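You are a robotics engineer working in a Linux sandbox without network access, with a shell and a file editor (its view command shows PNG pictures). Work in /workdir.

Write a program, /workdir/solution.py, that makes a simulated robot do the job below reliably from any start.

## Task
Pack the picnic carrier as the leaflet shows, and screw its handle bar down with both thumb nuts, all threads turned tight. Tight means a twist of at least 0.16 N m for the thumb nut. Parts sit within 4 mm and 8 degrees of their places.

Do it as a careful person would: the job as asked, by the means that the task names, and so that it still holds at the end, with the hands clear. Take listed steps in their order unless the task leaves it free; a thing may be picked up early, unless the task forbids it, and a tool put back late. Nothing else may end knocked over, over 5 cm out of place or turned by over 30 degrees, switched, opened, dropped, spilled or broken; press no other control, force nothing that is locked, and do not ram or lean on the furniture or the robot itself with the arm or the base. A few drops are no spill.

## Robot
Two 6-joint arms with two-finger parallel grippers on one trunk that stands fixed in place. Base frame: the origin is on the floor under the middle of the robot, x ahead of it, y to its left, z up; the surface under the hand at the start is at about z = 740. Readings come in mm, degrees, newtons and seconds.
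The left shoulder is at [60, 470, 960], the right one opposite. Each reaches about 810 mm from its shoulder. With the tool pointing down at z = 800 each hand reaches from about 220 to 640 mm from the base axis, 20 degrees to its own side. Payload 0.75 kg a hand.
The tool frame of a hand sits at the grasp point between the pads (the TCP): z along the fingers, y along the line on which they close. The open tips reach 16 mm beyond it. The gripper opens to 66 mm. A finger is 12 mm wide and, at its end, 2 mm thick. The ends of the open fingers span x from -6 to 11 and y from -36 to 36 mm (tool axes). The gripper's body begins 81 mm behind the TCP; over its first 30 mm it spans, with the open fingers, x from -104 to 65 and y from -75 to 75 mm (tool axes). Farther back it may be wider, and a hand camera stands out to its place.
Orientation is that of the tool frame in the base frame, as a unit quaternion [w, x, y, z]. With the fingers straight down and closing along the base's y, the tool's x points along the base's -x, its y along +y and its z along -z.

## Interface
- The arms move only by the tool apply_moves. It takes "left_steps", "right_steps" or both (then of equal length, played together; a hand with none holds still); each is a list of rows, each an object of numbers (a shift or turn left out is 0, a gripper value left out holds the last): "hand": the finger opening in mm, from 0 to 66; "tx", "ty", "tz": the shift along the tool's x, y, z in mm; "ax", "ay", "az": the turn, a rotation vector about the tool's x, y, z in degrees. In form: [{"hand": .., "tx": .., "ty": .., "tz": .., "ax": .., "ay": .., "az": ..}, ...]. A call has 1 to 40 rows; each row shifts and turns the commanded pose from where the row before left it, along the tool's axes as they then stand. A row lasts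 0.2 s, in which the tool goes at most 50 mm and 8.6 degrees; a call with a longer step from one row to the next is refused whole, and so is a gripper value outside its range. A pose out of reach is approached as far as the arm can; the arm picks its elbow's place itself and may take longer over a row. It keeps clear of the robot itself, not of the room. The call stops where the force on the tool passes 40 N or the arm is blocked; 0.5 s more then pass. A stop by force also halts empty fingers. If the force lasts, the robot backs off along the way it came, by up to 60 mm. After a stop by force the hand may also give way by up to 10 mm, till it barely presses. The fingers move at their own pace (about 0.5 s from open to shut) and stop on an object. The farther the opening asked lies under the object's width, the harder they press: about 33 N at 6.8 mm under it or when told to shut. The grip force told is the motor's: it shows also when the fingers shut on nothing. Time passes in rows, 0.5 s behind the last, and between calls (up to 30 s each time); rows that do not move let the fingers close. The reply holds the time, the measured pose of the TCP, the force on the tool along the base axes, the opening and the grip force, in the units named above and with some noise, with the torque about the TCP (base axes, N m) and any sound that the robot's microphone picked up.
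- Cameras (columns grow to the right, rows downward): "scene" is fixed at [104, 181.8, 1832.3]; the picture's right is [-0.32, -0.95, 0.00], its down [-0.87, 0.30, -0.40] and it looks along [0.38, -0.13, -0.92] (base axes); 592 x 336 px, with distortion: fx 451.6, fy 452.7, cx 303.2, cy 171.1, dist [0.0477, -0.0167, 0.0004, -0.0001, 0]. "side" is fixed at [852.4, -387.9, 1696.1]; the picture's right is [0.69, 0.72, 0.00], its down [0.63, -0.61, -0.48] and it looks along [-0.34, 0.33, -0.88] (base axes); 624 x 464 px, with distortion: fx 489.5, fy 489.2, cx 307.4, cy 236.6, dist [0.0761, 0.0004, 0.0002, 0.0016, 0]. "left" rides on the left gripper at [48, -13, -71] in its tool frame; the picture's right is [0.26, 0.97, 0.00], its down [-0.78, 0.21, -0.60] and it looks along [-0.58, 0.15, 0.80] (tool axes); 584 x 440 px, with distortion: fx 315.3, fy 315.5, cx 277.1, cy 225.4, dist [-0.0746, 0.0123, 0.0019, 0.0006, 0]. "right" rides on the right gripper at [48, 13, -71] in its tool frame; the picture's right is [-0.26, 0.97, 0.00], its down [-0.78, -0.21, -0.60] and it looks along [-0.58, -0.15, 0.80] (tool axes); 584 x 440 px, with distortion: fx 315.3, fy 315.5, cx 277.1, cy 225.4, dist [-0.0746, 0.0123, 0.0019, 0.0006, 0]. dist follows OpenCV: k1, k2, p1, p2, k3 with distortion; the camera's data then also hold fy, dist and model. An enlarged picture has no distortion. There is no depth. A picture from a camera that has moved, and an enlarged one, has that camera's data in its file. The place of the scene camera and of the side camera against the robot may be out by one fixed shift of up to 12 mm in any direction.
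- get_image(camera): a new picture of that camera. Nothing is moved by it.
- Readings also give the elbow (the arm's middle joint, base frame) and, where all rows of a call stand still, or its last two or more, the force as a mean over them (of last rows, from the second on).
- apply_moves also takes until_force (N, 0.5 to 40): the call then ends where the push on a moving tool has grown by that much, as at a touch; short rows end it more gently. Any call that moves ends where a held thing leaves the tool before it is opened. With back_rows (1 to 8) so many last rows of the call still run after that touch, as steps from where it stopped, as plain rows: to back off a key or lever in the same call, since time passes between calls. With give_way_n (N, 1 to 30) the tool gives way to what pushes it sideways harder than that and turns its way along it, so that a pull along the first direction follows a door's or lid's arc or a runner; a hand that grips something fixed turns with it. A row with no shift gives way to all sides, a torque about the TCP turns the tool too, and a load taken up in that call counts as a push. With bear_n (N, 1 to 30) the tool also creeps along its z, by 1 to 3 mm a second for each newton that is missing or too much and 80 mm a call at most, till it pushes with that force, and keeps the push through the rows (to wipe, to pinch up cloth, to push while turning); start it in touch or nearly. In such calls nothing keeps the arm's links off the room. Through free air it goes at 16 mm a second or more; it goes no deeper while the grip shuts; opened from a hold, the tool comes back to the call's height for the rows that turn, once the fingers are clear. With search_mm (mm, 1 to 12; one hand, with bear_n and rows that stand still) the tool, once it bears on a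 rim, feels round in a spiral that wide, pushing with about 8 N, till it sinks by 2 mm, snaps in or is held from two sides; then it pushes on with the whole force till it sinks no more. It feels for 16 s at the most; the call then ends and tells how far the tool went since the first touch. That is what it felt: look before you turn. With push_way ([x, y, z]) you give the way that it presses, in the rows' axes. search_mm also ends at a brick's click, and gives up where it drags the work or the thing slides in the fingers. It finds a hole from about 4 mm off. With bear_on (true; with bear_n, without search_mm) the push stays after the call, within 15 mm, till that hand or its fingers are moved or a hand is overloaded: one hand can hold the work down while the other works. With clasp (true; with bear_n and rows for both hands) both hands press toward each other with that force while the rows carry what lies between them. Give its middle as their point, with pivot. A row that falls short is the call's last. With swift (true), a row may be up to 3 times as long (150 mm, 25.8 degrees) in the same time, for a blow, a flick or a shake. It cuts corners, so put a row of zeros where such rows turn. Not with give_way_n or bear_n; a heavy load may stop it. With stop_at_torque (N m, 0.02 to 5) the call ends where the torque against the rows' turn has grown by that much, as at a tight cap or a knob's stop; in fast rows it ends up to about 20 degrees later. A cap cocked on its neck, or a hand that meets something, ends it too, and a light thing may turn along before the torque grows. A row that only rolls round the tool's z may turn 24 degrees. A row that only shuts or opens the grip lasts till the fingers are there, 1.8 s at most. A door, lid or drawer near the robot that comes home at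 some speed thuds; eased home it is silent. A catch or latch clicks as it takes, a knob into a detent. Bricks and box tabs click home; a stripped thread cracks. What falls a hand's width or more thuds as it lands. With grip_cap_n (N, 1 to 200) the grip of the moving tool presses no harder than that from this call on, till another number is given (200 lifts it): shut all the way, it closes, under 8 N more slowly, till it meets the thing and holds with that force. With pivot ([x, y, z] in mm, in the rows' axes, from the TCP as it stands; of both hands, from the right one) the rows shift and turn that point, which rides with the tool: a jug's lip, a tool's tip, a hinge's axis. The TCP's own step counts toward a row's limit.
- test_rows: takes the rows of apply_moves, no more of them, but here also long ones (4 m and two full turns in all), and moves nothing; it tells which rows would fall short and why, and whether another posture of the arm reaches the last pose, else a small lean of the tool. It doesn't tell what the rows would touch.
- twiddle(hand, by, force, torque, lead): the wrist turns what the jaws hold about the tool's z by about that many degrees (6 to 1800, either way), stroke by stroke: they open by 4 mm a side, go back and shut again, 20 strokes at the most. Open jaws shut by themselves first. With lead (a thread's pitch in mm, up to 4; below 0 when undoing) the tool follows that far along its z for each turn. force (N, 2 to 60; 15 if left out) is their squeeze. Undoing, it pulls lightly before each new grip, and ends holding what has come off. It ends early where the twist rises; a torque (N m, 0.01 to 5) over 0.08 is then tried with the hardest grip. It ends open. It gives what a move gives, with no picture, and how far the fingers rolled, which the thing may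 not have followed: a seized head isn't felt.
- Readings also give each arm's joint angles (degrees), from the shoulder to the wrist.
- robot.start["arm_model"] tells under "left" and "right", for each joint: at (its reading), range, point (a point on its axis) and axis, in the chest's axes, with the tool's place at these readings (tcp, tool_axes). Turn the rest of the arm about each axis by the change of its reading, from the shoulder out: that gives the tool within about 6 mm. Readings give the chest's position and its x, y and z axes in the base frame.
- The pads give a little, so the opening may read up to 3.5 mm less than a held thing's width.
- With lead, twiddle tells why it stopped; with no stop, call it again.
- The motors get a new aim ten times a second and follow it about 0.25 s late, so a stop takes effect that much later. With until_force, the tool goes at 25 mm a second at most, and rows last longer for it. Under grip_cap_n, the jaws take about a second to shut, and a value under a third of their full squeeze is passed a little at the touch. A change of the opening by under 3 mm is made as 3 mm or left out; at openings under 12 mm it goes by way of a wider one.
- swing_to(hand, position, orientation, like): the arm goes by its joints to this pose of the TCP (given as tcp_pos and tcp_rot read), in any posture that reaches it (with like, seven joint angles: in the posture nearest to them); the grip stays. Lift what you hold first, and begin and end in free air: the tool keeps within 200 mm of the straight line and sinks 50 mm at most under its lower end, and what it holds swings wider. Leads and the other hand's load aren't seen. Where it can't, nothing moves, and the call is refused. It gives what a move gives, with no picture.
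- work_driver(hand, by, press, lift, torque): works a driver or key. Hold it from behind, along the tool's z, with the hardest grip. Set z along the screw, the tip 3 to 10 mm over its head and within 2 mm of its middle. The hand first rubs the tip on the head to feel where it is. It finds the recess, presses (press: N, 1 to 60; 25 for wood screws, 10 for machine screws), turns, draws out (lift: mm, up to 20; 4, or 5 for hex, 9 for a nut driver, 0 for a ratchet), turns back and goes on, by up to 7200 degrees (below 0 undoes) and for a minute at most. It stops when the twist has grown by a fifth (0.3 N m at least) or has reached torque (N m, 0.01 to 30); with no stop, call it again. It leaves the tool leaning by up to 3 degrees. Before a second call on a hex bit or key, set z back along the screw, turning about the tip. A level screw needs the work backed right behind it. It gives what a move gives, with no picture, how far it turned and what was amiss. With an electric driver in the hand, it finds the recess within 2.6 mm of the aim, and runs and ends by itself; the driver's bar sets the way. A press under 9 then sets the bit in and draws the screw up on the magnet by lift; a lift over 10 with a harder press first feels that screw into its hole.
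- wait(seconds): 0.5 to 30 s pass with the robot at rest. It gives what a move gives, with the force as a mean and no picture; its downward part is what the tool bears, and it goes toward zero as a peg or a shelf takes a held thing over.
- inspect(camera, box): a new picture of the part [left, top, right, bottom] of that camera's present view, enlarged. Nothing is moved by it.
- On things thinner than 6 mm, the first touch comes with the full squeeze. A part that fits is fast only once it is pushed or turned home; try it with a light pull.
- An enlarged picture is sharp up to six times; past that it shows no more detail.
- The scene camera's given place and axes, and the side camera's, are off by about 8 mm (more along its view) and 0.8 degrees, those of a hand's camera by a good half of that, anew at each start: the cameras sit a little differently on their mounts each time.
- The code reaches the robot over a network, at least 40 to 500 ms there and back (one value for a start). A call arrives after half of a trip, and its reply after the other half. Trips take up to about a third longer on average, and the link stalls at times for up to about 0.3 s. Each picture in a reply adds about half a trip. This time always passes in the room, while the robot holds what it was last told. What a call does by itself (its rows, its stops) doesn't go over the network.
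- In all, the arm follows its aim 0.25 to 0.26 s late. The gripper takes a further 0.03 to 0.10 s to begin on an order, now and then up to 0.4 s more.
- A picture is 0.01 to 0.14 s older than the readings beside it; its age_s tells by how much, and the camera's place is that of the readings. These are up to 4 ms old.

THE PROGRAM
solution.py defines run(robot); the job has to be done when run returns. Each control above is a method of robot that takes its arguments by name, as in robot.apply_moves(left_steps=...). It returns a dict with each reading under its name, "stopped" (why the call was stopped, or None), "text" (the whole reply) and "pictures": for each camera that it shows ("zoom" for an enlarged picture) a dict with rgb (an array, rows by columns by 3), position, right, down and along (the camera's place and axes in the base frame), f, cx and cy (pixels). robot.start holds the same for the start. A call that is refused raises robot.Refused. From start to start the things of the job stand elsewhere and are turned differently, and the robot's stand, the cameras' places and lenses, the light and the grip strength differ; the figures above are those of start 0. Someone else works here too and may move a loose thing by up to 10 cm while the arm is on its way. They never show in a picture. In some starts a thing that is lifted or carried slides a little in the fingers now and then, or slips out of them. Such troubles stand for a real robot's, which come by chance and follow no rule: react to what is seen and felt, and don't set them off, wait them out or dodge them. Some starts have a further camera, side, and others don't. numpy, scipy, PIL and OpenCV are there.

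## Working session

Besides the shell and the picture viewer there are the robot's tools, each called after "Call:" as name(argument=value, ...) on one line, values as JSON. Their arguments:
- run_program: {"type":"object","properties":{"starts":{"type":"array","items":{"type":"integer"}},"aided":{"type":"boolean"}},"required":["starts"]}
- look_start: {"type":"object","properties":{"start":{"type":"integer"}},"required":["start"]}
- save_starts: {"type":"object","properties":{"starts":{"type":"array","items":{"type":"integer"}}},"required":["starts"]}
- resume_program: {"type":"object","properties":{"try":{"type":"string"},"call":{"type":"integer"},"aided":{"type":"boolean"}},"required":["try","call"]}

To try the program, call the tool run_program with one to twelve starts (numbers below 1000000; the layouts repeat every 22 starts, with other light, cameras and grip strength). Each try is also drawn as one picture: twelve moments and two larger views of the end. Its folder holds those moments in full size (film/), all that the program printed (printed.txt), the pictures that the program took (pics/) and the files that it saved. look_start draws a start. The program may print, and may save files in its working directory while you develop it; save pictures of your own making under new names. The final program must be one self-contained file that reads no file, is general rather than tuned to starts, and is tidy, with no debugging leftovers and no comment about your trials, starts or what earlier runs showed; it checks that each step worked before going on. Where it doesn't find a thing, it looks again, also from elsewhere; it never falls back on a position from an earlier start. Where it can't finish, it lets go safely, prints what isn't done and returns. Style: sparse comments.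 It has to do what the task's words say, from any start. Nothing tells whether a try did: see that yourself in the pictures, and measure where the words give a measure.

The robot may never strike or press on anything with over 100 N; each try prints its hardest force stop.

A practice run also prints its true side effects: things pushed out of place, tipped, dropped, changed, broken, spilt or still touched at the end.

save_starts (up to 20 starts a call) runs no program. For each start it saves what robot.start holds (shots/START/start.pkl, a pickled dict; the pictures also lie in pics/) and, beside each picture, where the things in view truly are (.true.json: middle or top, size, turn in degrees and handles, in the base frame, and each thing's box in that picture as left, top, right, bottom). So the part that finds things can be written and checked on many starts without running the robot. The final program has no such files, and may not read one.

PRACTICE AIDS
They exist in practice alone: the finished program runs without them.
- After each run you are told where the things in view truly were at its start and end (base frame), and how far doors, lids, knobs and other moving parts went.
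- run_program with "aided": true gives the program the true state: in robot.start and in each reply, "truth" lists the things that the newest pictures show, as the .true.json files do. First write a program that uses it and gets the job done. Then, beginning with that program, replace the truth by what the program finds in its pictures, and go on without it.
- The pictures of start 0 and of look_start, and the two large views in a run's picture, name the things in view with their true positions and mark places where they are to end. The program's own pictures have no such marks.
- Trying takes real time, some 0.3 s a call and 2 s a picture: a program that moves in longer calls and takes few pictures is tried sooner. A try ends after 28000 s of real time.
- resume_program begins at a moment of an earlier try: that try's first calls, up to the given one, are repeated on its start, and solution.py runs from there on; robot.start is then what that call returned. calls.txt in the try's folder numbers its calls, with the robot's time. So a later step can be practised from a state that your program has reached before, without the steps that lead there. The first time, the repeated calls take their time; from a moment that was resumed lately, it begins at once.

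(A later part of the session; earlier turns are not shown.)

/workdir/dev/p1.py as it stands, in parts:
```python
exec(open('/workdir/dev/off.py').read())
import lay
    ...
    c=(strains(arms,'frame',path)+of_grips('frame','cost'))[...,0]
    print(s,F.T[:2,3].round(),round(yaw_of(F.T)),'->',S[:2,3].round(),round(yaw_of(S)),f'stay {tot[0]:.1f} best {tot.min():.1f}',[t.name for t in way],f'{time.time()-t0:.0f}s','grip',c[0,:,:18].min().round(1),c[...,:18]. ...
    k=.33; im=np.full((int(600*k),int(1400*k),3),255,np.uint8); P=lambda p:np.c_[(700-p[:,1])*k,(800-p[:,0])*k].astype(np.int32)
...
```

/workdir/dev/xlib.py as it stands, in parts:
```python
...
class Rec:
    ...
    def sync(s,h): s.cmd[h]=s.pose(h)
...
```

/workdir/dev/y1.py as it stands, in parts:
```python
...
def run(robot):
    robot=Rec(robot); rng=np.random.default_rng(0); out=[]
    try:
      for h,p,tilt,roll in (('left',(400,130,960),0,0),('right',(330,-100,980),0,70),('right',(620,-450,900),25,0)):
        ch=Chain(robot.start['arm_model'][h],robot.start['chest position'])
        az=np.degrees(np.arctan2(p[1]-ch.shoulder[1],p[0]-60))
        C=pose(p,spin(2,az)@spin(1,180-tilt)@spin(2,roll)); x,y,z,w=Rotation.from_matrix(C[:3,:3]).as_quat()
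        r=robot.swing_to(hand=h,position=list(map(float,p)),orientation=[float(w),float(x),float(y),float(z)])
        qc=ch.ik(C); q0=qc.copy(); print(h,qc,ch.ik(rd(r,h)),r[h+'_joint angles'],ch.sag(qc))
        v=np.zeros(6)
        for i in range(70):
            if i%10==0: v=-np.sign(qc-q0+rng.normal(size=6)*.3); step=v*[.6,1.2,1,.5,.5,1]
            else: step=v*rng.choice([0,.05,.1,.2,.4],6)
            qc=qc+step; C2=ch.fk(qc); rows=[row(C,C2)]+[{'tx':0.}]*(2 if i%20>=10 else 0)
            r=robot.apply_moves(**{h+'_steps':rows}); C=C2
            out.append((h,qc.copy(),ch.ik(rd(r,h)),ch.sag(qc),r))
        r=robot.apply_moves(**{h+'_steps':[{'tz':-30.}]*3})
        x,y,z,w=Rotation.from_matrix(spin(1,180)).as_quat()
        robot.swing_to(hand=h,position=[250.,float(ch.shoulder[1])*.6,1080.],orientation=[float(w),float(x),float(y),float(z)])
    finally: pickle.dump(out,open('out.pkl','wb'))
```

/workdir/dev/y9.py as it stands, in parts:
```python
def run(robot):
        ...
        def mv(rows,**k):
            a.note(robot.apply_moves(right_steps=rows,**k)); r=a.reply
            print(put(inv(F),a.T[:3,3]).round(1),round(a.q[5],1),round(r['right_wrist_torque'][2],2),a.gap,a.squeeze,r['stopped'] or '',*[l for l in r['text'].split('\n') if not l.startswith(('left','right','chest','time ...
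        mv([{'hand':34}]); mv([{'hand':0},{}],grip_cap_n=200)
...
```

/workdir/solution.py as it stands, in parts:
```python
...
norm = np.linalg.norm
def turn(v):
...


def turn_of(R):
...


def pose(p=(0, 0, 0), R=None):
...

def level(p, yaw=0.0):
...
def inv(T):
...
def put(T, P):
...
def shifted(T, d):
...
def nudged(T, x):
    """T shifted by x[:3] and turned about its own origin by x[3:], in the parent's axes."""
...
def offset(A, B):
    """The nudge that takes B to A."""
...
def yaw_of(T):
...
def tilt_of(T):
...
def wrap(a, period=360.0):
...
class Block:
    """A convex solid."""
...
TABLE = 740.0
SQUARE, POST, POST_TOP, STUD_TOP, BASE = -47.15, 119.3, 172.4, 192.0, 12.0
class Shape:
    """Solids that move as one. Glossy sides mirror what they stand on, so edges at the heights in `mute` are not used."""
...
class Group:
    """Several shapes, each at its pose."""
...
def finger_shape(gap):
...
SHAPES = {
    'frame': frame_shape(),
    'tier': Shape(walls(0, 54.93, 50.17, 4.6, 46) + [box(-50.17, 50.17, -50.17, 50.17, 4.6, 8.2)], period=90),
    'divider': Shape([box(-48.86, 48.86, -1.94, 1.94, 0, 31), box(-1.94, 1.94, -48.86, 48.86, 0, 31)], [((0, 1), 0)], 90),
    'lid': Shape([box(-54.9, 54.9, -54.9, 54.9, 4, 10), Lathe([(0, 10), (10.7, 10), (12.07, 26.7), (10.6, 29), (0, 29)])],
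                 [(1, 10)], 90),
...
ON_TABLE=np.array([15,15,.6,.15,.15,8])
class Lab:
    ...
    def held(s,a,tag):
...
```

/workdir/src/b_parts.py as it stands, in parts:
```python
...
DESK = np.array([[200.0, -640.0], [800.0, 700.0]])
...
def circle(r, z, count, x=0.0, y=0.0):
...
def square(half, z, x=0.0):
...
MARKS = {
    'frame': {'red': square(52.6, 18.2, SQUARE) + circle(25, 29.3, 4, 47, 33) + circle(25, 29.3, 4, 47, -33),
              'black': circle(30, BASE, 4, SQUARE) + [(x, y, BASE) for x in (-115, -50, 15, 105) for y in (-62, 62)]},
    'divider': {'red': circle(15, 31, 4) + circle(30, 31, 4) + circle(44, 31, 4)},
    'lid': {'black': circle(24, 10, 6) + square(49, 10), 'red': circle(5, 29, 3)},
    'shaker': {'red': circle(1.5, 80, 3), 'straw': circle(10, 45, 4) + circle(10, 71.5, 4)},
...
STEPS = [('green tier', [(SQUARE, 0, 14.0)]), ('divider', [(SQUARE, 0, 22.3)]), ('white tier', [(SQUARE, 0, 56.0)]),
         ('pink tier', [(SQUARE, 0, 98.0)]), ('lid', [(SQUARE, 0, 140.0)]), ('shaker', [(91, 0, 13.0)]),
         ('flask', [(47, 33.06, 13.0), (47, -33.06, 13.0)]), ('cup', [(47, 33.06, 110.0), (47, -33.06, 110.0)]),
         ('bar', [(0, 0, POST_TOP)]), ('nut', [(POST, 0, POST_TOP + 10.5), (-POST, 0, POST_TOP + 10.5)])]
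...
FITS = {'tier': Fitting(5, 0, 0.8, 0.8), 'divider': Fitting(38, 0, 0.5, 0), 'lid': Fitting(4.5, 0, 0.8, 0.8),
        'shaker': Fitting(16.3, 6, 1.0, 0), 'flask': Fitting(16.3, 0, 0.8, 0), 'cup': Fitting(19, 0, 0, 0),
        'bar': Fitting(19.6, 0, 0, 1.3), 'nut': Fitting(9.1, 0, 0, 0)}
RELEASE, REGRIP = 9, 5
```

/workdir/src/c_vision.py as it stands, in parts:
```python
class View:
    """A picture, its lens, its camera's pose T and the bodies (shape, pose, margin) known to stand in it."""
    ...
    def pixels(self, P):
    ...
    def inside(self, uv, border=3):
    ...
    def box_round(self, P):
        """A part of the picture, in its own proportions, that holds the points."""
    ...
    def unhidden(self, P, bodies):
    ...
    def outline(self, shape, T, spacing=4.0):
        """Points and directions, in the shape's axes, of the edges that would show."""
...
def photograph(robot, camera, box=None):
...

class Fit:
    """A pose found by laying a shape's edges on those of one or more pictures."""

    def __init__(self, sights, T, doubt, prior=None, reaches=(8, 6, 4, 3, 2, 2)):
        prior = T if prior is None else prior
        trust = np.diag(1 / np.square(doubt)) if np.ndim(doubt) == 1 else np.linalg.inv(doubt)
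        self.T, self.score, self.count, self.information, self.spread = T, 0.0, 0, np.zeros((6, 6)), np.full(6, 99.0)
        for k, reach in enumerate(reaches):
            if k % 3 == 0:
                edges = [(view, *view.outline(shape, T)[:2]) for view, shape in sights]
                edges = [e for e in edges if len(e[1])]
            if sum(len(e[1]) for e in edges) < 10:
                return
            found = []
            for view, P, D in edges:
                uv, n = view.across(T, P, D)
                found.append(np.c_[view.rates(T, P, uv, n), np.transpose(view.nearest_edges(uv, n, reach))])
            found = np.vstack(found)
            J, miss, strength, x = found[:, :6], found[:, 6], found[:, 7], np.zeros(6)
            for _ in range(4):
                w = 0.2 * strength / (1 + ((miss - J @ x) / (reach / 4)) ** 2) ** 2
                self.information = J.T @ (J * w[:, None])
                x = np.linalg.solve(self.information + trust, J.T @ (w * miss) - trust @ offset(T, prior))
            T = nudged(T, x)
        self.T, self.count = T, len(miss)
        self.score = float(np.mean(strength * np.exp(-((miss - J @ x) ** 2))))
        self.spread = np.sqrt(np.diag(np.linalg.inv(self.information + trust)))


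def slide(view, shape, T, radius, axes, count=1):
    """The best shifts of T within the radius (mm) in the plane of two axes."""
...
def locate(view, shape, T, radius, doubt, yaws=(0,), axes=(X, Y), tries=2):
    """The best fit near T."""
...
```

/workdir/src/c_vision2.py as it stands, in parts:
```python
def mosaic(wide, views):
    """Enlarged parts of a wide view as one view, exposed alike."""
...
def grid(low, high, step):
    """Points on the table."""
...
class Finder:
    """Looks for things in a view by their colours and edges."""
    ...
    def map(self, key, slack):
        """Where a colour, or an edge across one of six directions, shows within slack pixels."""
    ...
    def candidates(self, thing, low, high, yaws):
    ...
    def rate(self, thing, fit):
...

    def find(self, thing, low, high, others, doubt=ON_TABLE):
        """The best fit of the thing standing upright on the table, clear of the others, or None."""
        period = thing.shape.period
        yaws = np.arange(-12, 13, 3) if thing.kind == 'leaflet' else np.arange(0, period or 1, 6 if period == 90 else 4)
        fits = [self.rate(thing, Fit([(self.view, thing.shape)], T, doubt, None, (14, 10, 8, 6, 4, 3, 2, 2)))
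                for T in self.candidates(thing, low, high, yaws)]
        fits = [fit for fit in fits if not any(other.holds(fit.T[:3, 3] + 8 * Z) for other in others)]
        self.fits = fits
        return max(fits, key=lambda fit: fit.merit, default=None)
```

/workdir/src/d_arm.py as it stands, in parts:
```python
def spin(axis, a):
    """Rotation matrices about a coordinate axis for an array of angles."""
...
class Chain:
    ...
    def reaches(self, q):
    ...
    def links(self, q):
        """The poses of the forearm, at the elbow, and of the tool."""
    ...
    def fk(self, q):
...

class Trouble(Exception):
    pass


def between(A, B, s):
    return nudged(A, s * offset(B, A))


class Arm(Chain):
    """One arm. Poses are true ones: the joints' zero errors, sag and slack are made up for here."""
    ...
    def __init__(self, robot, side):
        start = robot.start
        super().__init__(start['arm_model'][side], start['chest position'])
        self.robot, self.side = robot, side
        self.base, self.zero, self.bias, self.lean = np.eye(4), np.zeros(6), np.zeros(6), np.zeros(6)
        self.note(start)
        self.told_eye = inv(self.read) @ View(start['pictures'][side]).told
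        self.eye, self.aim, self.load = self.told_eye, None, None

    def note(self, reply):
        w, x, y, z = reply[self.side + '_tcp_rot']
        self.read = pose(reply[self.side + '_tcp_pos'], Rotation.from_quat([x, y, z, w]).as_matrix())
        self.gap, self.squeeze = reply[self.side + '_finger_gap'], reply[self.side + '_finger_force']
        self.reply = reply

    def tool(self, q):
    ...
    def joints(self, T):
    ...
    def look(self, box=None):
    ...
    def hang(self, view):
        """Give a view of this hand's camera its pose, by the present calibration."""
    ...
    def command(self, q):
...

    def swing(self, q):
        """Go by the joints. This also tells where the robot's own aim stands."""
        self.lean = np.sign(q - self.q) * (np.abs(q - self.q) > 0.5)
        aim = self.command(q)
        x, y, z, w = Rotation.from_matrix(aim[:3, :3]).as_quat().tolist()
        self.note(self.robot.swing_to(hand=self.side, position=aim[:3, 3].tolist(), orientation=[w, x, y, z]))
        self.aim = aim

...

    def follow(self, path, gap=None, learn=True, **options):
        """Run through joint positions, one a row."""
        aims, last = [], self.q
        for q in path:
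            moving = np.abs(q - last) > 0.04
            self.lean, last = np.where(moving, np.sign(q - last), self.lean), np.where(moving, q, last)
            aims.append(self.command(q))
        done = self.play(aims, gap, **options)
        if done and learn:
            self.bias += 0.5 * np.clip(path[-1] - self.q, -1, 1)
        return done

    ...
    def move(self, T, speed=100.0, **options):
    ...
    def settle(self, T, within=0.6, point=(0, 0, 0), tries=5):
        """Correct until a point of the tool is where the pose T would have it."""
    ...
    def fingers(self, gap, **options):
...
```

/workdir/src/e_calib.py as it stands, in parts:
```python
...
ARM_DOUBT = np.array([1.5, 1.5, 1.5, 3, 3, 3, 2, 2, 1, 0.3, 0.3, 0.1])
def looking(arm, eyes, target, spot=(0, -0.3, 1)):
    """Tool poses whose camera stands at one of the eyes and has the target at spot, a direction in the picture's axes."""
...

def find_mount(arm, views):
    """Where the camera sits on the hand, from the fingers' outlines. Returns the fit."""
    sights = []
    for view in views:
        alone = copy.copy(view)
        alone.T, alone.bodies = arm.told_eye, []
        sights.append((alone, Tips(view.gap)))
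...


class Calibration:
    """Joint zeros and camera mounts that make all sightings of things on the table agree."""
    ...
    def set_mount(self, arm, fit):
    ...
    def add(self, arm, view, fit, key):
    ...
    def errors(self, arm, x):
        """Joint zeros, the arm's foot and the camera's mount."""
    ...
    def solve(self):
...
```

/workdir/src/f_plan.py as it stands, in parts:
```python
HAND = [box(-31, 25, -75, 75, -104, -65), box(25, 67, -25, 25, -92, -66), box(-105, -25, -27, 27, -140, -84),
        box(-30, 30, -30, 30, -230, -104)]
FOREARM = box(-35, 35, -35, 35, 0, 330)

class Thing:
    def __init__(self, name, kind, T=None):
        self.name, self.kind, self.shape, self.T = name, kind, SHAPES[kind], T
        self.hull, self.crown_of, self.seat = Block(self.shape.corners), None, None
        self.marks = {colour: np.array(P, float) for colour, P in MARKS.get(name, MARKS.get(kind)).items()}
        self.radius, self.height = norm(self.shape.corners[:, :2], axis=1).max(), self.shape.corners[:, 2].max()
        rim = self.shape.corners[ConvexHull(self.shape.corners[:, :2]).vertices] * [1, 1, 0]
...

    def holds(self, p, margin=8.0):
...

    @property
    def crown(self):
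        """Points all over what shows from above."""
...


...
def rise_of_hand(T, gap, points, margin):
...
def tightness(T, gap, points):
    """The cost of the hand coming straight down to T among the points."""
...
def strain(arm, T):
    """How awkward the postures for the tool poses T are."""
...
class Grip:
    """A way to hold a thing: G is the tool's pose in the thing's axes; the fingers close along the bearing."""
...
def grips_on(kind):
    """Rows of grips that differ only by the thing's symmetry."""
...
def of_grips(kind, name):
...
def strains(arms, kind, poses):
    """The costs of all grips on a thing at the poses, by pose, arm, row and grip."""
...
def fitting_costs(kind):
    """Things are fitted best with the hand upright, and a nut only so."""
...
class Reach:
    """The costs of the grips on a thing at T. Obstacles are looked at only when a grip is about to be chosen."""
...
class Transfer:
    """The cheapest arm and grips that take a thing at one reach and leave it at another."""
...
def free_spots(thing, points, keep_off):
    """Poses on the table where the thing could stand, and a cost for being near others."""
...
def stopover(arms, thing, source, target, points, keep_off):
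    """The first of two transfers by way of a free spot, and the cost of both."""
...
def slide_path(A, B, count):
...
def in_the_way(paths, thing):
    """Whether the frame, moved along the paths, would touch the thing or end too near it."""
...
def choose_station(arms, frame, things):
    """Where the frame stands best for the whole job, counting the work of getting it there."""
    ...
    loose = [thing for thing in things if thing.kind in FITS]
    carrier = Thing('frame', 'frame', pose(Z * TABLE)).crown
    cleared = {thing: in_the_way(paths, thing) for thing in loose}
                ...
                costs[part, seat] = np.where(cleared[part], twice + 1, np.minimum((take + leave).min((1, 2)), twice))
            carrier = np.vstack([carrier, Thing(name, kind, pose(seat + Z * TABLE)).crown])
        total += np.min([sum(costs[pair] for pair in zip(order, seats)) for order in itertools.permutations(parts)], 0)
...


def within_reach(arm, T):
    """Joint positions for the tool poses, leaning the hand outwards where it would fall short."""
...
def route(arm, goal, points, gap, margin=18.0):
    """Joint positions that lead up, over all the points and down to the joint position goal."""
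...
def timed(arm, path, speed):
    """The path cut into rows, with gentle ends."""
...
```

View /tmp/a.png

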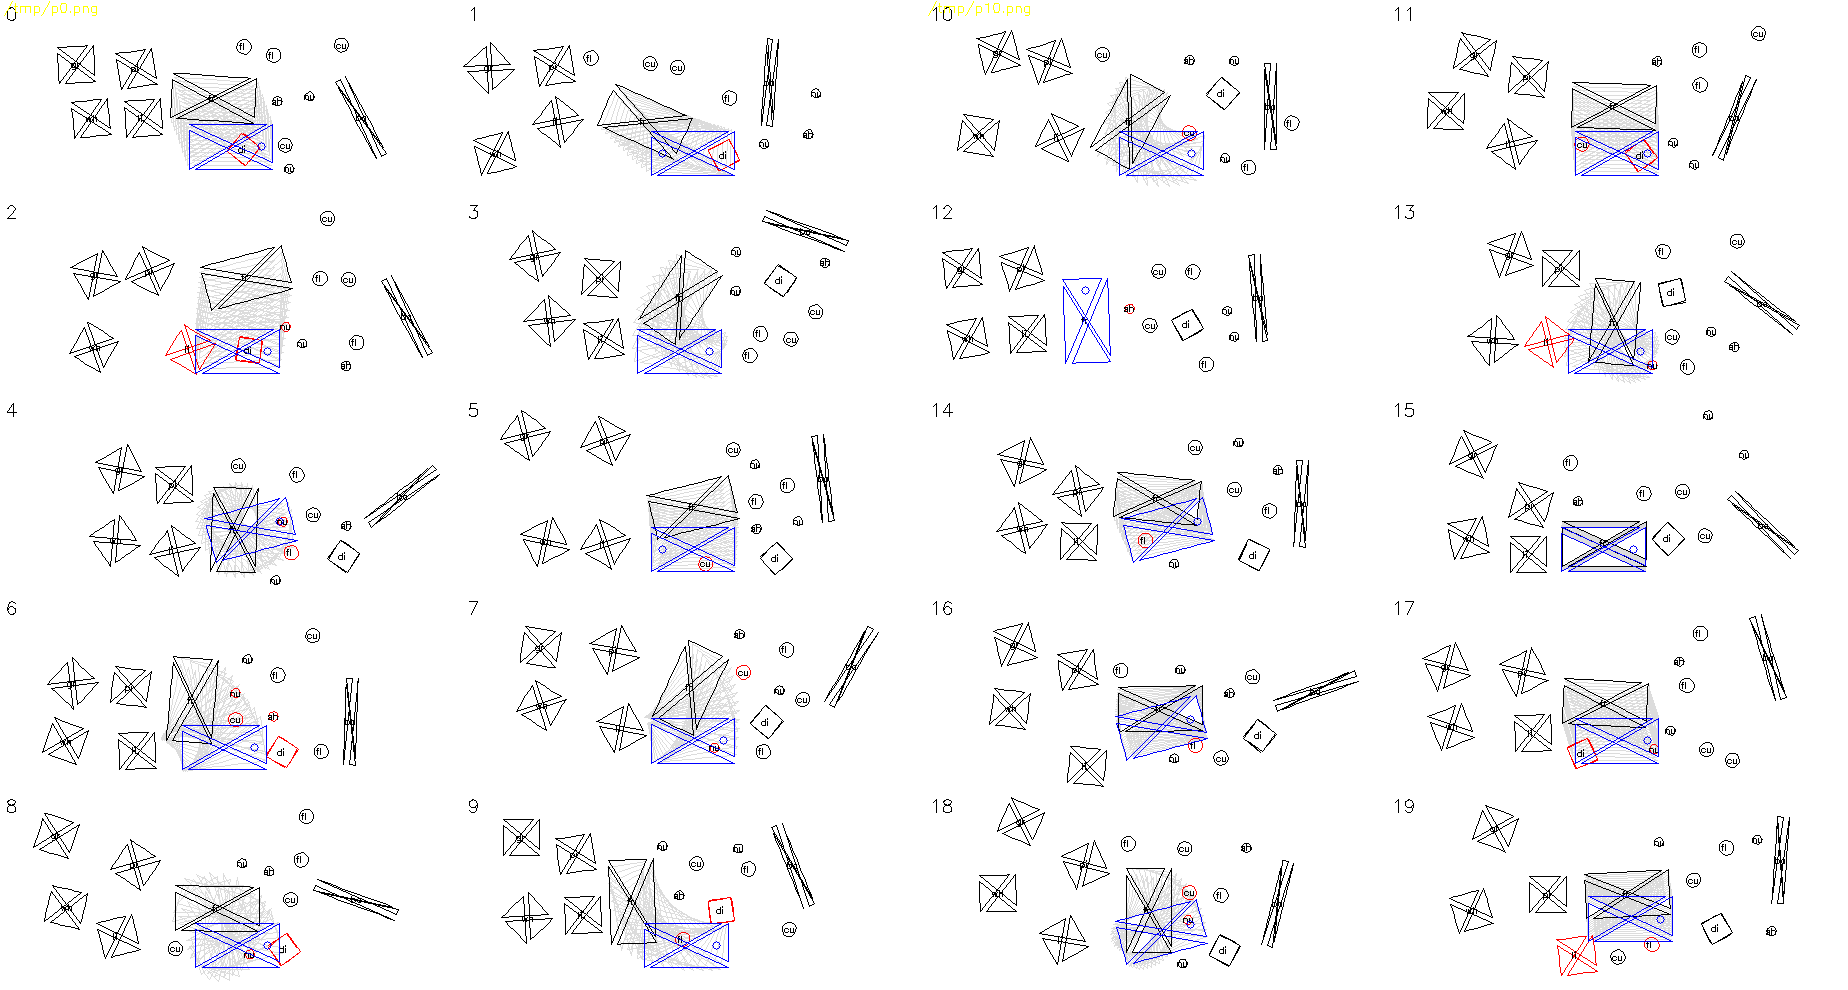

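```bash
cd /workdir; python3 - <<'E'
s=open('src/d_arm.py').read()
s=s.replace('''class Trouble(Exception):
    pass
''','''class Trouble(Exception):
    """The job can't go on."""


class Again(Exception):
    """The step in hand has to be planned anew."""
''')
s=s.replace('''        self.robot, self.side = robot, side
''','''        self.robot, self.side, self.both = robot, side, [self]
''')
s=s.replace('''        self.eye, self.aim, self.load = self.told_eye, None, None
''','''        self.eye, self.aim, self.load, self.parked = self.told_eye, None, None, False
''')
s=s.replace('''        self.gap, self.squeeze = reply[self.side + '_finger_gap'], reply[self.side + '_finger_force']
        self.reply = reply
''','''        self.gap, self.twist = reply[self.side + '_finger_gap'], -self.read[:3, 2] @ reply[self.side + '_wrist_torque']
        self.angles = reply[self.side + '_joint angles']

    def call(self, control, **arguments):
        reply = control(**arguments)
        for arm in self.both:
            arm.note(reply)
        if reply['stopped']: trace('STOP', self.side, reply['stopped']) #D
        return not reply['stopped']
''')
i=s.index("    def swing(self, q):"); j=s.index("    def follow(")
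s=s[:i]+'''    def sync(self):
        """Set the robot's own aim, which no reading tells, to where the arm stands. Only in free air."""
        self.lean = np.zeros(6)
        self.aim = self.command(np.clip(self.q, self.LOW, self.HIGH))
        x, y, z, w = Rotation.from_matrix(self.aim[:3, :3]).as_quat().tolist()
        self.call(self.robot.swing_to, hand=self.side, position=self.aim[:3, 3].tolist(), orientation=[w, x, y, z],
                  like=list(self.angles))

    def send(self, rows, gap=None, **options):
        if gap is not None:
            rows[0]['hand'] = float(gap)
        self.parked = False
        for k in range(0, len(rows), 40):
            if not self.call(self.robot.apply_moves, **{self.side + '_steps': rows[k:k + 40]}, **options):
                self.lean = np.zeros(6)
                self.aim = self.command(self.q)
                return False
        return True

    def play(self, aims, gap=None, **options):
        rows = []
        for aim in aims:
            step = offset(aim, self.aim)
            parts, start = int(max(norm(step[:3]) / 48, norm(step[3:]) / 8.3)) + 1, self.aim
            for k in range(1, parts + 1):
                D, self.aim = inv(self.aim) @ between(start, aim, k / parts), between(start, aim, k / parts)
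                rows.append(dict(zip(('tx', 'ty', 'tz', 'ax', 'ay', 'az'), np.r_[D[:3, 3], turn_of(D[:3, :3])].tolist())))
        return self.send(rows, gap, **options)

    def roll(self, angle, step=23.0, **options):
        count = int(np.ceil(abs(angle) / step)) or 1
        self.aim, self.lean[5] = self.aim @ pose(R=turn(Z * angle)), np.sign(angle)
        return self.send([{'az': float(angle) / count} for _ in range(count)], **options)

'''+s[j:]
s=s.replace('''        for q in path:
            moving''','''        path = np.clip(path, self.LOW - 3, self.HIGH + 3)
        for q in path:
            moving''')
open('src/d_arm.py','w').write(s)
s=open('src/f_plan.py').read()
s=s.replace('''class Thing:
    def __init__(self, name, kind, T=None):
        self.name, self.kind, self.shape, self.T = name, kind, SHAPES[kind], T
        self.hull, self.crown_of, self.seat = Block(self.shape.corners), None, None
        self.marks = {colour: np.array(P, float) for colour, P in MARKS.get(name, MARKS.get(kind)).items()}
''','''def bodies_of(arm):
    F, T = (arm.base @ link for link in arm.links(arm.q + arm.zero))
    return [(finger_shape(arm.gap), T, 1.0), (Shape(HAND), T, 2.0), (Shape([FOREARM]), F, 5.0)]


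class Thing:
    """T is its pose on the table, held its pose in the hand, seat its pose in the carrier."""

    def __init__(self, name, T=None):
        self.name, self.kind, self.T = name, name.split()[-1], T
        self.shape, self.held, self.grip, self.seat, self.crown_of = SHAPES[self.kind], None, None, None, None
        self.hull, self.lost, self.not_at = Block(self.shape.corners), T is None, []
        self.marks = {colour: np.array(P, float) for colour, P in MARKS[name].items()}
''').replace("Thing('frame', 'frame', ","Thing('frame', ").replace("Thing(name, kind, ","Thing(name, ")
open('src/f_plan.py','w').write(s)
s=open('src/e_calib.py').read()
s=s.replace('''def find_mount(''','''def vantages(arm, target):
    """Joint positions, high over everything, from which the hand's camera has the target in view."""
    eyes = np.array([(x, target[1] + y, z) for x in range(250, 560, 75) for y in range(-300, 301, 75) for z in (1070, 1130)])
    T = looking(arm, eyes[norm(eyes - target, axis=1) < 430], target)
    q = arm.joints(T)
    return q[arm.reaches(q) & (q[:, 2] > 30) & (np.abs(q[:, 3]) < 45) & (np.abs(q[:, 5]) < 145) & (T[:, 2, 2] < -0.8)
             & (T[:, 2, 3] > 985) & (T[:, 0, 3] < 560)]


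def telling_views(arm, F, count):
    """The vantages over the frame at F that tell most about the arm's errors."""
    postures, gains = vantages(arm, put(F, 30 * Z)), []
    for q in postures:
        T, steps = arm.fk(q), 1e-3 * np.eye(6)
        M = inv(T) @ F
        mounts = np.array([T @ nudged(np.eye(4), step) @ M for step in steps])
        J = np.c_[1e3 * offset(arm.fk(q + steps) @ M, F).T, 1e3 * offset(mounts, F).T, np.eye(6)[:, [0, 1, 5]]]
        gains.append(J.T @ np.diag(1 / np.square([0.6, 0.6, 0.8, 0.15, 0.15, 0.15])) @ J)
    known, chosen = np.diag(1 / np.r_[ARM_DOUBT[:6], [0.6] * 3, [0.4] * 3, 50, 50, 20] ** 2), []
    for _ in range(min(count, len(postures))):
        k = np.linalg.slogdet(known + np.array(gains))[1].argmax()
        known += gains[k]
        chosen.append(postures[k])
    return sorted(chosen, key=lambda q: q[5])


def find_mount(''')
open('src/e_calib.py','w').write(s)
s=open('src/c_vision2.py').read()
i=s.index("    def find(self")
s=s[:i]+'''    def find(self, thing, low, high, doubt, yaws=None, allowed=lambda T: True):
        """The best fit of the thing standing upright on the table, or None."""
        if yaws is None:
            yaws = np.arange(0, thing.shape.period or 1, 6 if thing.shape.period == 90 else 4)
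        fits = [self.rate(thing, Fit([(self.view, thing.shape)], T, doubt, None, WIDE))
                for T in self.candidates(thing, low, high, yaws)]
        return max((fit for fit in fits if fit.merit > 0.2 and allowed(fit.T)), key=lambda fit: fit.merit, default=None)
'''
open('src/c_vision2.py','w').write(s)
s=open('src/c_vision.py').read()
s=s.replace('''class Fit:''','''WIDE = (16, 12, 8, 6, 4, 3, 2, 2, 2)


class Fit:''')
open('src/c_vision.py','w').write(s)
E
cat > src/g_cell.py <<'E'


def standing(T):
    return level((T[0, 3], T[1, 3], TABLE), yaw_of(T))


class Cell:
    """The arms, the things, and how they are found and moved about."""

    def __init__(self, robot):
        self.robot = robot
        self.arms = [Arm(robot, side) for side in ('left', 'right')]
        for arm in self.arms:
            arm.both = self.arms
        self.frame, self.leaflet = Thing('frame'), Thing('leaflet')
        self.parts = [Thing(name) for name, seats in STEPS for _ in seats]
        self.calibration = Calibration(self.arms)
        self.cameras = {name: View(picture) for name, picture in robot.start['pictures'].items() if name in ('scene', 'side')}

    def things(self, *but):
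        return [thing for thing in [self.frame, self.leaflet] + self.parts if thing.T is not None and thing not in but]

    def points(self, *but):
        return np.vstack([thing.crown for thing in self.things(*but)] + [np.zeros(3)])

    def packed(self):
        return [part for part in self.parts if part.seat is not None]

    def carrier(self):
        return Group([(self.frame.shape, np.eye(4))] + [(part.shape, part.seat) for part in self.packed()])

    def set_frame(self, T):
        self.frame.T = T
        for part in self.packed():
            part.T = T @ part.seat

    def travel(self, arm, T, gap=None, speed=200.0, margin=18.0):
        for other in self.arms:
            if other is not arm and not other.parked:
                self.park(other)
        self.go(arm, within_reach(arm, T[None])[0], gap, speed, margin)

    def go(self, arm, q, gap=None, speed=200.0, margin=18.0):
        path = route(arm, q, self.points(arm.load), max(gap or 0, arm.gap), margin)
        self.expect(arm, arm.follow(timed(arm, path, speed), gap))
        if np.abs(arm.q - q).max() > 6:
            raise Again(f'the {arm.side} arm did not get where it was sent')

    def expect(self, arm, done=True):
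        """Check that a move went through and that the load is still in the hand."""
        load = arm.load
        if load:
            load.T = arm.T @ load.held
            if arm.gap < 0.45 * load.grip.width:
                arm.load, load.lost, load.T = None, True, standing(load.T)
                raise Again(f'the {load.name} slipped from the hand')
        if not done:
            raise Again(f'the {arm.side} arm was stopped')

    def park(self, arm):
        """Rest the hand by the robot, where it hides least from the scene camera."""
        side, desk = np.sign(arm.shoulder[1]), grid((250, -600), (700, 600), 25)
        rests = [pose((170, side * 250, 1130), spin(2, roll - side * 63.0) @ spin(1, 180.0)) for roll in (0, 50, -50, 100, -100)]
        rest = max(rests, key=lambda T: self.cameras['scene'].unhidden(desk, [(Shape(HAND), T, 10.0)]).sum())
        self.go(arm, arm.joints(rest), None if arm.load else 66, 300.0, 30.0)
        arm.parked = True

    def park_both(self):
        for arm in self.arms:
            if not arm.parked:
                self.park(arm)

    def furnish(self, view, *but):
        """The view with the known things in it."""
        view = copy.copy(view)
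        view.bodies = view.bodies + [(thing.shape, thing.T, 1.0) for thing in self.things(*but) if not thing.lost
                                     and view.inside(view.pixels(put(thing.T, thing.hull.corners)), -60).any()]
        return view

    def fixed_view(self, camera, box=None):
        view = photograph(self.robot, camera, box)
        view.T, view.bodies = self.cameras[camera].T, [body for arm in self.arms for body in bodies_of(arm)]
        return view

    def register(self, camera, views, doubt):
        """Correct a fixed camera's pose so that it sees the carrier where the hands do."""
        sights = [(self.furnish(view, self.frame, *self.packed()), self.carrier()) for view in views]
        start = locate(*sights[0], self.frame.T, 35, doubt, (-1.5, 0, 1.5)).T if doubt[0] > 10 else self.frame.T
        fit = Fit(sights, start, doubt, self.frame.T, WIDE)
        trace('register', camera, fit.score, offset(fit.T, self.frame.T), show='reg', view=sights[0][0], items=[(sights[0][1], fit.T)]) #D
        if fit.score > 0.3:
            self.cameras[camera].T = self.frame.T @ inv(fit.T) @ self.cameras[camera].T
            for view in views:
                view.T = self.cameras[camera].T
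        return fit.score > 0.3

    def overview(self, camera):
        """The table in nine enlarged pictures."""
        self.park_both()
        wide = self.fixed_view(camera)
        box = wide.box_round(np.vstack([grid(*DESK, 20), grid(*DESK, 20) + 120 * Z]))
        size = (box[2:] - box[:2]) * 0.36
        corners = [box[:2] + (box[2:] - box[:2] - size) * [i, j] for i in (0, 0.5, 1) for j in (0, 0.5, 1)]
        view = mosaic(wide, [self.fixed_view(camera, np.r_[corner, corner + size]) for corner in corners])
        if self.calibration.sights and not self.frame.lost:
            self.register(camera, [view], np.array([20, 20, 10, 0.6, 0.6, 0.7]))
        return view

    def outlooks(self, near):
        """Ever more views of the table: the fixed cameras', then the hands'."""
        for camera in sorted(self.cameras):
            yield self.overview(camera)
        for target in sorted(grid((350, -450), (650, 500), 180), key=lambda p: norm(p - near)):
            arm = self.arms[int(target[1] < 0)]
            postures = vantages(arm, target)
            if len(postures):
                self.travel(arm, arm.tool(postures[strain(arm, arm.tool(postures)).argmin()]), 66)
                yield arm.look()

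    def may_stand(self, thing, T):
        return not any(other.holds(T[:3, 3] + 8 * Z) for other in self.things(thing) if not other.lost)

    def search(self, wanted):
        """Find the lost ones of these things."""
        missing = sorted((thing for thing in wanted if thing.lost), key=lambda thing: (-thing.radius, thing.kind))
        missing.sort(key=lambda thing: thing.kind == 'shaker')
        near = next((thing.T[:3, 3] for thing in missing if thing.T is not None), np.array([450, 0, TABLE]))
        for view in self.outlooks(near) if missing else ():
            finder = Finder(view)
            for thing in missing:
                finder.view = self.furnish(view, thing)
                area, yaws = (((640, -400), (950, 400)), range(-12, 13, 3)) if thing is self.leaflet else (DESK, None)
                fit = finder.find(thing, *area, np.array([15, 15, 6, 0.5, 0.5, 6]), yaws,
                                  lambda T: self.may_stand(thing, T) and all(norm(T[:3, 3] - p) > 12 for p in thing.not_at))
                trace('search', thing.name, fit and fit.merit, fit and fit.T[:3, 3]) #D
                if fit:
                    eye = view.T[:3, 3]
                    ray = fit.T[:3, 3] - eye
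                    thing.T, thing.lost = level(eye + ray * (TABLE - eye[2]) / ray[2], yaw_of(fit.T)), False
            trace('searched', show='search', view=view, items=[(t.shape, t.T) for t in self.things()]) #D
            self.set_frame(self.frame.T)
            missing = [thing for thing in missing if thing.lost]
            if not missing:
                return
        if missing:
            raise Trouble(f'the {missing[0].name} is nowhere to be seen')

    def calibrate(self, count):
        """Look at the frame from several sides with each hand."""
        key, doubt = len(self.calibration.places), np.array([20, 20, 20, 5, 5, 5])
        for arm in self.arms:
            views = []
            for k, q in enumerate(telling_views(arm, self.frame.T, count)):
                self.travel(arm, arm.tool(q), (66, 30, 50)[k % 3], 300.0)
                views.append(arm.look())
            if key == 0:
                self.calibration.set_mount(arm, find_mount(arm, views))
            earlier = list(self.calibration.sights)
            for _ in range(2):
                self.calibration.sights = list(earlier)
                for view in views:
                    F = self.calibration.places.get(key, self.frame.T)
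                    fit = Finder(self.furnish(arm.hang(view), self.frame)).find(
                        self.frame, F[:2, 3] - 90, F[:2, 3] + 90, doubt, yaw_of(F) + np.arange(-9, 10, 3))
                    trace('calib', arm.side, fit and fit.score, fit and offset(fit.T, F), quiet=True) #D
                    if fit and fit.score > 0.4:
                        self.calibration.add(arm, view, fit, key)
                        self.calibration.solve()
            trace('calibrated', arm.side, len(self.calibration.sights) - len(earlier), arm.zero, offset(arm.eye, arm.told_eye)[:3], 'res', np.sqrt(np.mean([offset(arm.tool(q) @ arm.eye @ M, self.calibration.places[k]) ** 2 for b, q, M, w, k in self.calibration.sights if b is arm], 0))) #D
            if len(self.calibration.sights) - len(earlier) < count / 2:
                self.frame.lost = True
                raise Again(f'the {arm.side} hand does not see the frame')
        self.set_frame(self.calibration.places[key])

    def spot(self, view, thing):
        """Find a loose thing in a hand's view, at or near where it was."""
        finder, p = Finder(self.furnish(view, thing)), thing.T[:3, 3]
        raised = p[2] > TABLE + 3
        fit = locate(finder.view, thing.shape, thing.T, 10, np.array([4, 4, 4, 3, 3, 4]) if raised else ON_TABLE)
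        fits = [finder.rate(thing, fit)]
        if fit.merit < 0.45:
            fits.append(finder.find(thing, p - 125, p + 125, ON_TABLE, None, lambda T: self.may_stand(thing, T)))
        fit = max(filter(None, fits), key=lambda fit: fit.merit)
        trace('spot', thing.name, fit.merit, fit.score, offset(fit.T, thing.T), show='spot', view=finder.view, items=[(thing.shape, fit.T)]) #D
        if fit.merit < 0.17:
            thing.lost = True
            thing.not_at.append(p)
            raise Again(f'the {thing.name} is not where it was')
        period = thing.shape.period or 1e-6
        yaw = yaw_of(thing.T) + wrap(yaw_of(fit.T) - yaw_of(thing.T), period)
        thing.T = level((*fit.T[:2, 3], fit.T[2, 3] if fit.T[2, 3] > TABLE + 3 else TABLE), yaw)

    def see_carrier(self, arm, view):
        """Correct the carrier's pose by a hand's view."""
        sight = self.furnish(view, self.frame, *self.packed()), self.carrier()
        doubt = np.array([3, 3, 1.5, 0.3, 0.3, 1.2])
        fit = Fit([sight], self.frame.T, doubt, standing(self.frame.T), WIDE[2:])
        if fit.score < 0.45:
            fit = max(fit, locate(*sight, standing(self.frame.T), 20, doubt * [4, 4, 1, 1, 1, 3], (-4, -2, 0, 2, 4)),
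                      key=lambda other: other.score + 0.08 * (other is fit))
        trace('  carrier', fit.score, fit.count, offset(fit.T, self.frame.T), show='carrier', view=sight[0], items=[(sight[1], fit.T)]) #D
        if fit.score < 0.2 and fit.count > 40:
            self.frame.lost = True
            raise Again('the carrier is not where it was')
        self.set_frame(fit.T)

    def see_load(self, arm):
        """Measure how the load sits in the fingers, where it may have slid. Returns the view."""
        self.expect(arm)
        view, load = arm.look(), arm.load
        T, R, pad = view.tool @ load.held, view.tool[:3, :3], put(view.tool, load.grip.pad)
        L = block_diag(R, R)
        L[:3, 3:] = np.radians(np.cross(R.T, T[:3, 3] - pad)).T
        sight = self.furnish(view, load), load.shape
        fit = Fit([sight], T, L @ np.diag(np.square([0.8, 0.5, 0.7, 1, 1.2, 1])) @ L.T, None, WIDE)
        if fit.score < 0.62:
            swung = [pose(pad, turn(R[:, 1] * a)) @ pose(-pad) @ T for a in range(-24, 25, 4)]
            starts = sorted((s for S in swung for s in slide(*sight, S, 14, R.T[[0, 2]])), key=lambda s: -s[0])
            for _, start in starts[:3]:
                other = Fit([sight], start, L @ np.diag(np.square([4, 0.7, 4, 1.5, 4, 1.5])) @ L.T, None, WIDE[2:])
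                if other.score > max(1.2 * fit.score, 0.36) and other.count > 0.6 * fit.count:
                    fit = other
        trace('  held', fit.score, fit.count, offset(inv(view.tool) @ fit.T @ load.grip.G @ pose(load.grip.pad), pose(load.grip.pad)), 'gap', arm.gap, show='held', view=sight[0], items=[(load.shape, fit.T)]) #D
        load.T, load.held = fit.T, inv(view.tool) @ fit.T
        return view

    def take(self, arm, thing, grip):
        was = thing.T
        above = was @ grip.G @ pose((15, 0, -85))
        self.travel(arm, shifted(above, Z * rise_of_hand(above, 66, self.points(), 10)), 66)
        self.spot(arm.look(), thing)
        change = offset(thing.T, was)
        if norm(change[:2]) > 8 or abs(change[5]) > 5:
            raise Again(f'the {thing.name} stands elsewhere')
        tool = thing.T @ grip.G
        self.travel(arm, shifted(tool, 25 * Z), grip.opening, 120.0, 3.0)
        arm.settle(shifted(tool, 25 * Z), 1.5, grip.pad, 2)
        self.expect(arm, arm.move(tool, 50, learn=False))
        if arm.T[2, 3] > tool[2, 3] + 4.5:
            raise Again(f'the fingers met something at the {thing.name}')
        arm.settle(tool, 1.0, grip.pad, 3)
        miss = offset(inv(arm.T) @ tool, np.eye(4))
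        arm.fingers(0, grip_cap_n=15 if thing.kind in ('cup', 'nut') else 200)
        arm.fingers(0)
        trace('took', thing.name, arm.side, 'tilt', grip.tilt, 'gap', arm.gap, miss, 'q', arm.q.round()) #D
        if not -4 < arm.gap - grip.width < 2.5 or arm.gap < 1.5:
            raise Again(f'the {thing.name} is not in the fingers')
        arm.load, thing.grip, thing.not_at = thing, grip, []
        thing.held = nudged(np.eye(4), miss * [1, 0, 1, 0, 1, 0]) @ inv(grip.G)

    def let_go(self, arm):
        """Open the fingers a little, draw the hand out upwards and open it wide."""
        load, arm.load = arm.load, None
        if load:
            load.T = arm.T @ load.held
        arm.fingers(min(arm.gap + RELEASE + 1, 66))
        start = arm.T
        rise = max(rise_of_hand(start, 66, self.points(), 8), 60)
        path = within_reach(arm, np.array([shifted(start, Z * up) for up in np.linspace(0, rise, 12)]))
        arm.follow(timed(arm, path, 80.0))
        arm.fingers(66)

    def put_down(self, arm, T, grip):
        """Stand the load on the table at T, coming with this grip."""
        load = arm.load
        T = level(T[:3, 3], yaw_of(T @ grip.G @ inv(load.grip.G)))
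        self.travel(arm, shifted(T, 25 * Z) @ inv(load.held))
        self.see_load(arm)
        for up, speed in ((6, 40), (-3, 15)):
            self.expect(arm, arm.move(shifted(T, up * Z) @ inv(load.held), speed, learn=up > 0))
        trace('  down', offset(arm.T @ load.held, T)) #D
        arm.move(arm.T, 15, learn=False)
        self.let_go(arm)
        load.T = standing(load.T)
        self.spot(arm.look(), load)

    def shift(self, thing, transfer):
        self.take(transfer.arm, thing, transfer.take)
        self.put_down(transfer.arm, transfer.T, transfer.leave)

    def unload(self, arm):
        """Stand the load on the nearest free spot that the grip allows."""
        load = arm.load
        points = self.points(load)
        spots, cost = free_spots(load, points, self.frame.crown)
        tools = spots[:, None] @ pose(R=np.eye(3)) @ np.array([level((0, 0, 0), a) for a in range(0, 360, 30)]) @ inv(load.held)
        cost = (cost + norm(spots[:, :2, 3] - load.T[:2, 3], axis=1) / 100)[:, None] + strain(arm, tools)
        cost[:, [bool(a % load.shape.period) if load.shape.period else False for a in range(0, 360, 30)]] = np.inf
        for k in np.argsort(cost, None)[:300]:
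            tool = tools[np.unravel_index(k, cost.shape)]
            if cost.flat[k] < np.inf and tightness(tool, load.grip.width + RELEASE, points) < 1:
                return self.put_down(arm, tool @ load.held, load.grip)
        raise Trouble(f'there is no room to put the {load.name} down')

    def recover(self):
        """Get the hands empty and clear, and find what is lost."""
        for arm in self.arms:
            if arm.parked:
                continue
            if arm.load and arm.load is not self.frame:
                arm.move(shifted(arm.T, 25 * Z), 40, learn=False)
                arm.sync()
                self.unload(arm)
            elif arm.load or rise_of_hand(arm.T, 66, self.points(), 5):
                self.let_go(arm)
                arm.sync()
            else:
                arm.sync()
        self.search([self.frame])
        self.search([self.leaflet] + self.parts if self.calibration.sights else [])

    def persist(self, action, *arguments):
        """Do the action, starting it over after each mishap."""
        for attempt in range(8):
            try:
                if attempt:
                    self.recover()
                return action(*arguments)
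            except Again as mishap:
                reason = str(mishap)
                trace('AGAIN', reason) #D
        raise Trouble(reason)
E
cat > src/h_job.py <<'E'


class Job(Cell):
    """The leaflet's steps."""

    def prepare(self):
        for arm in self.arms:
            arm.sync()
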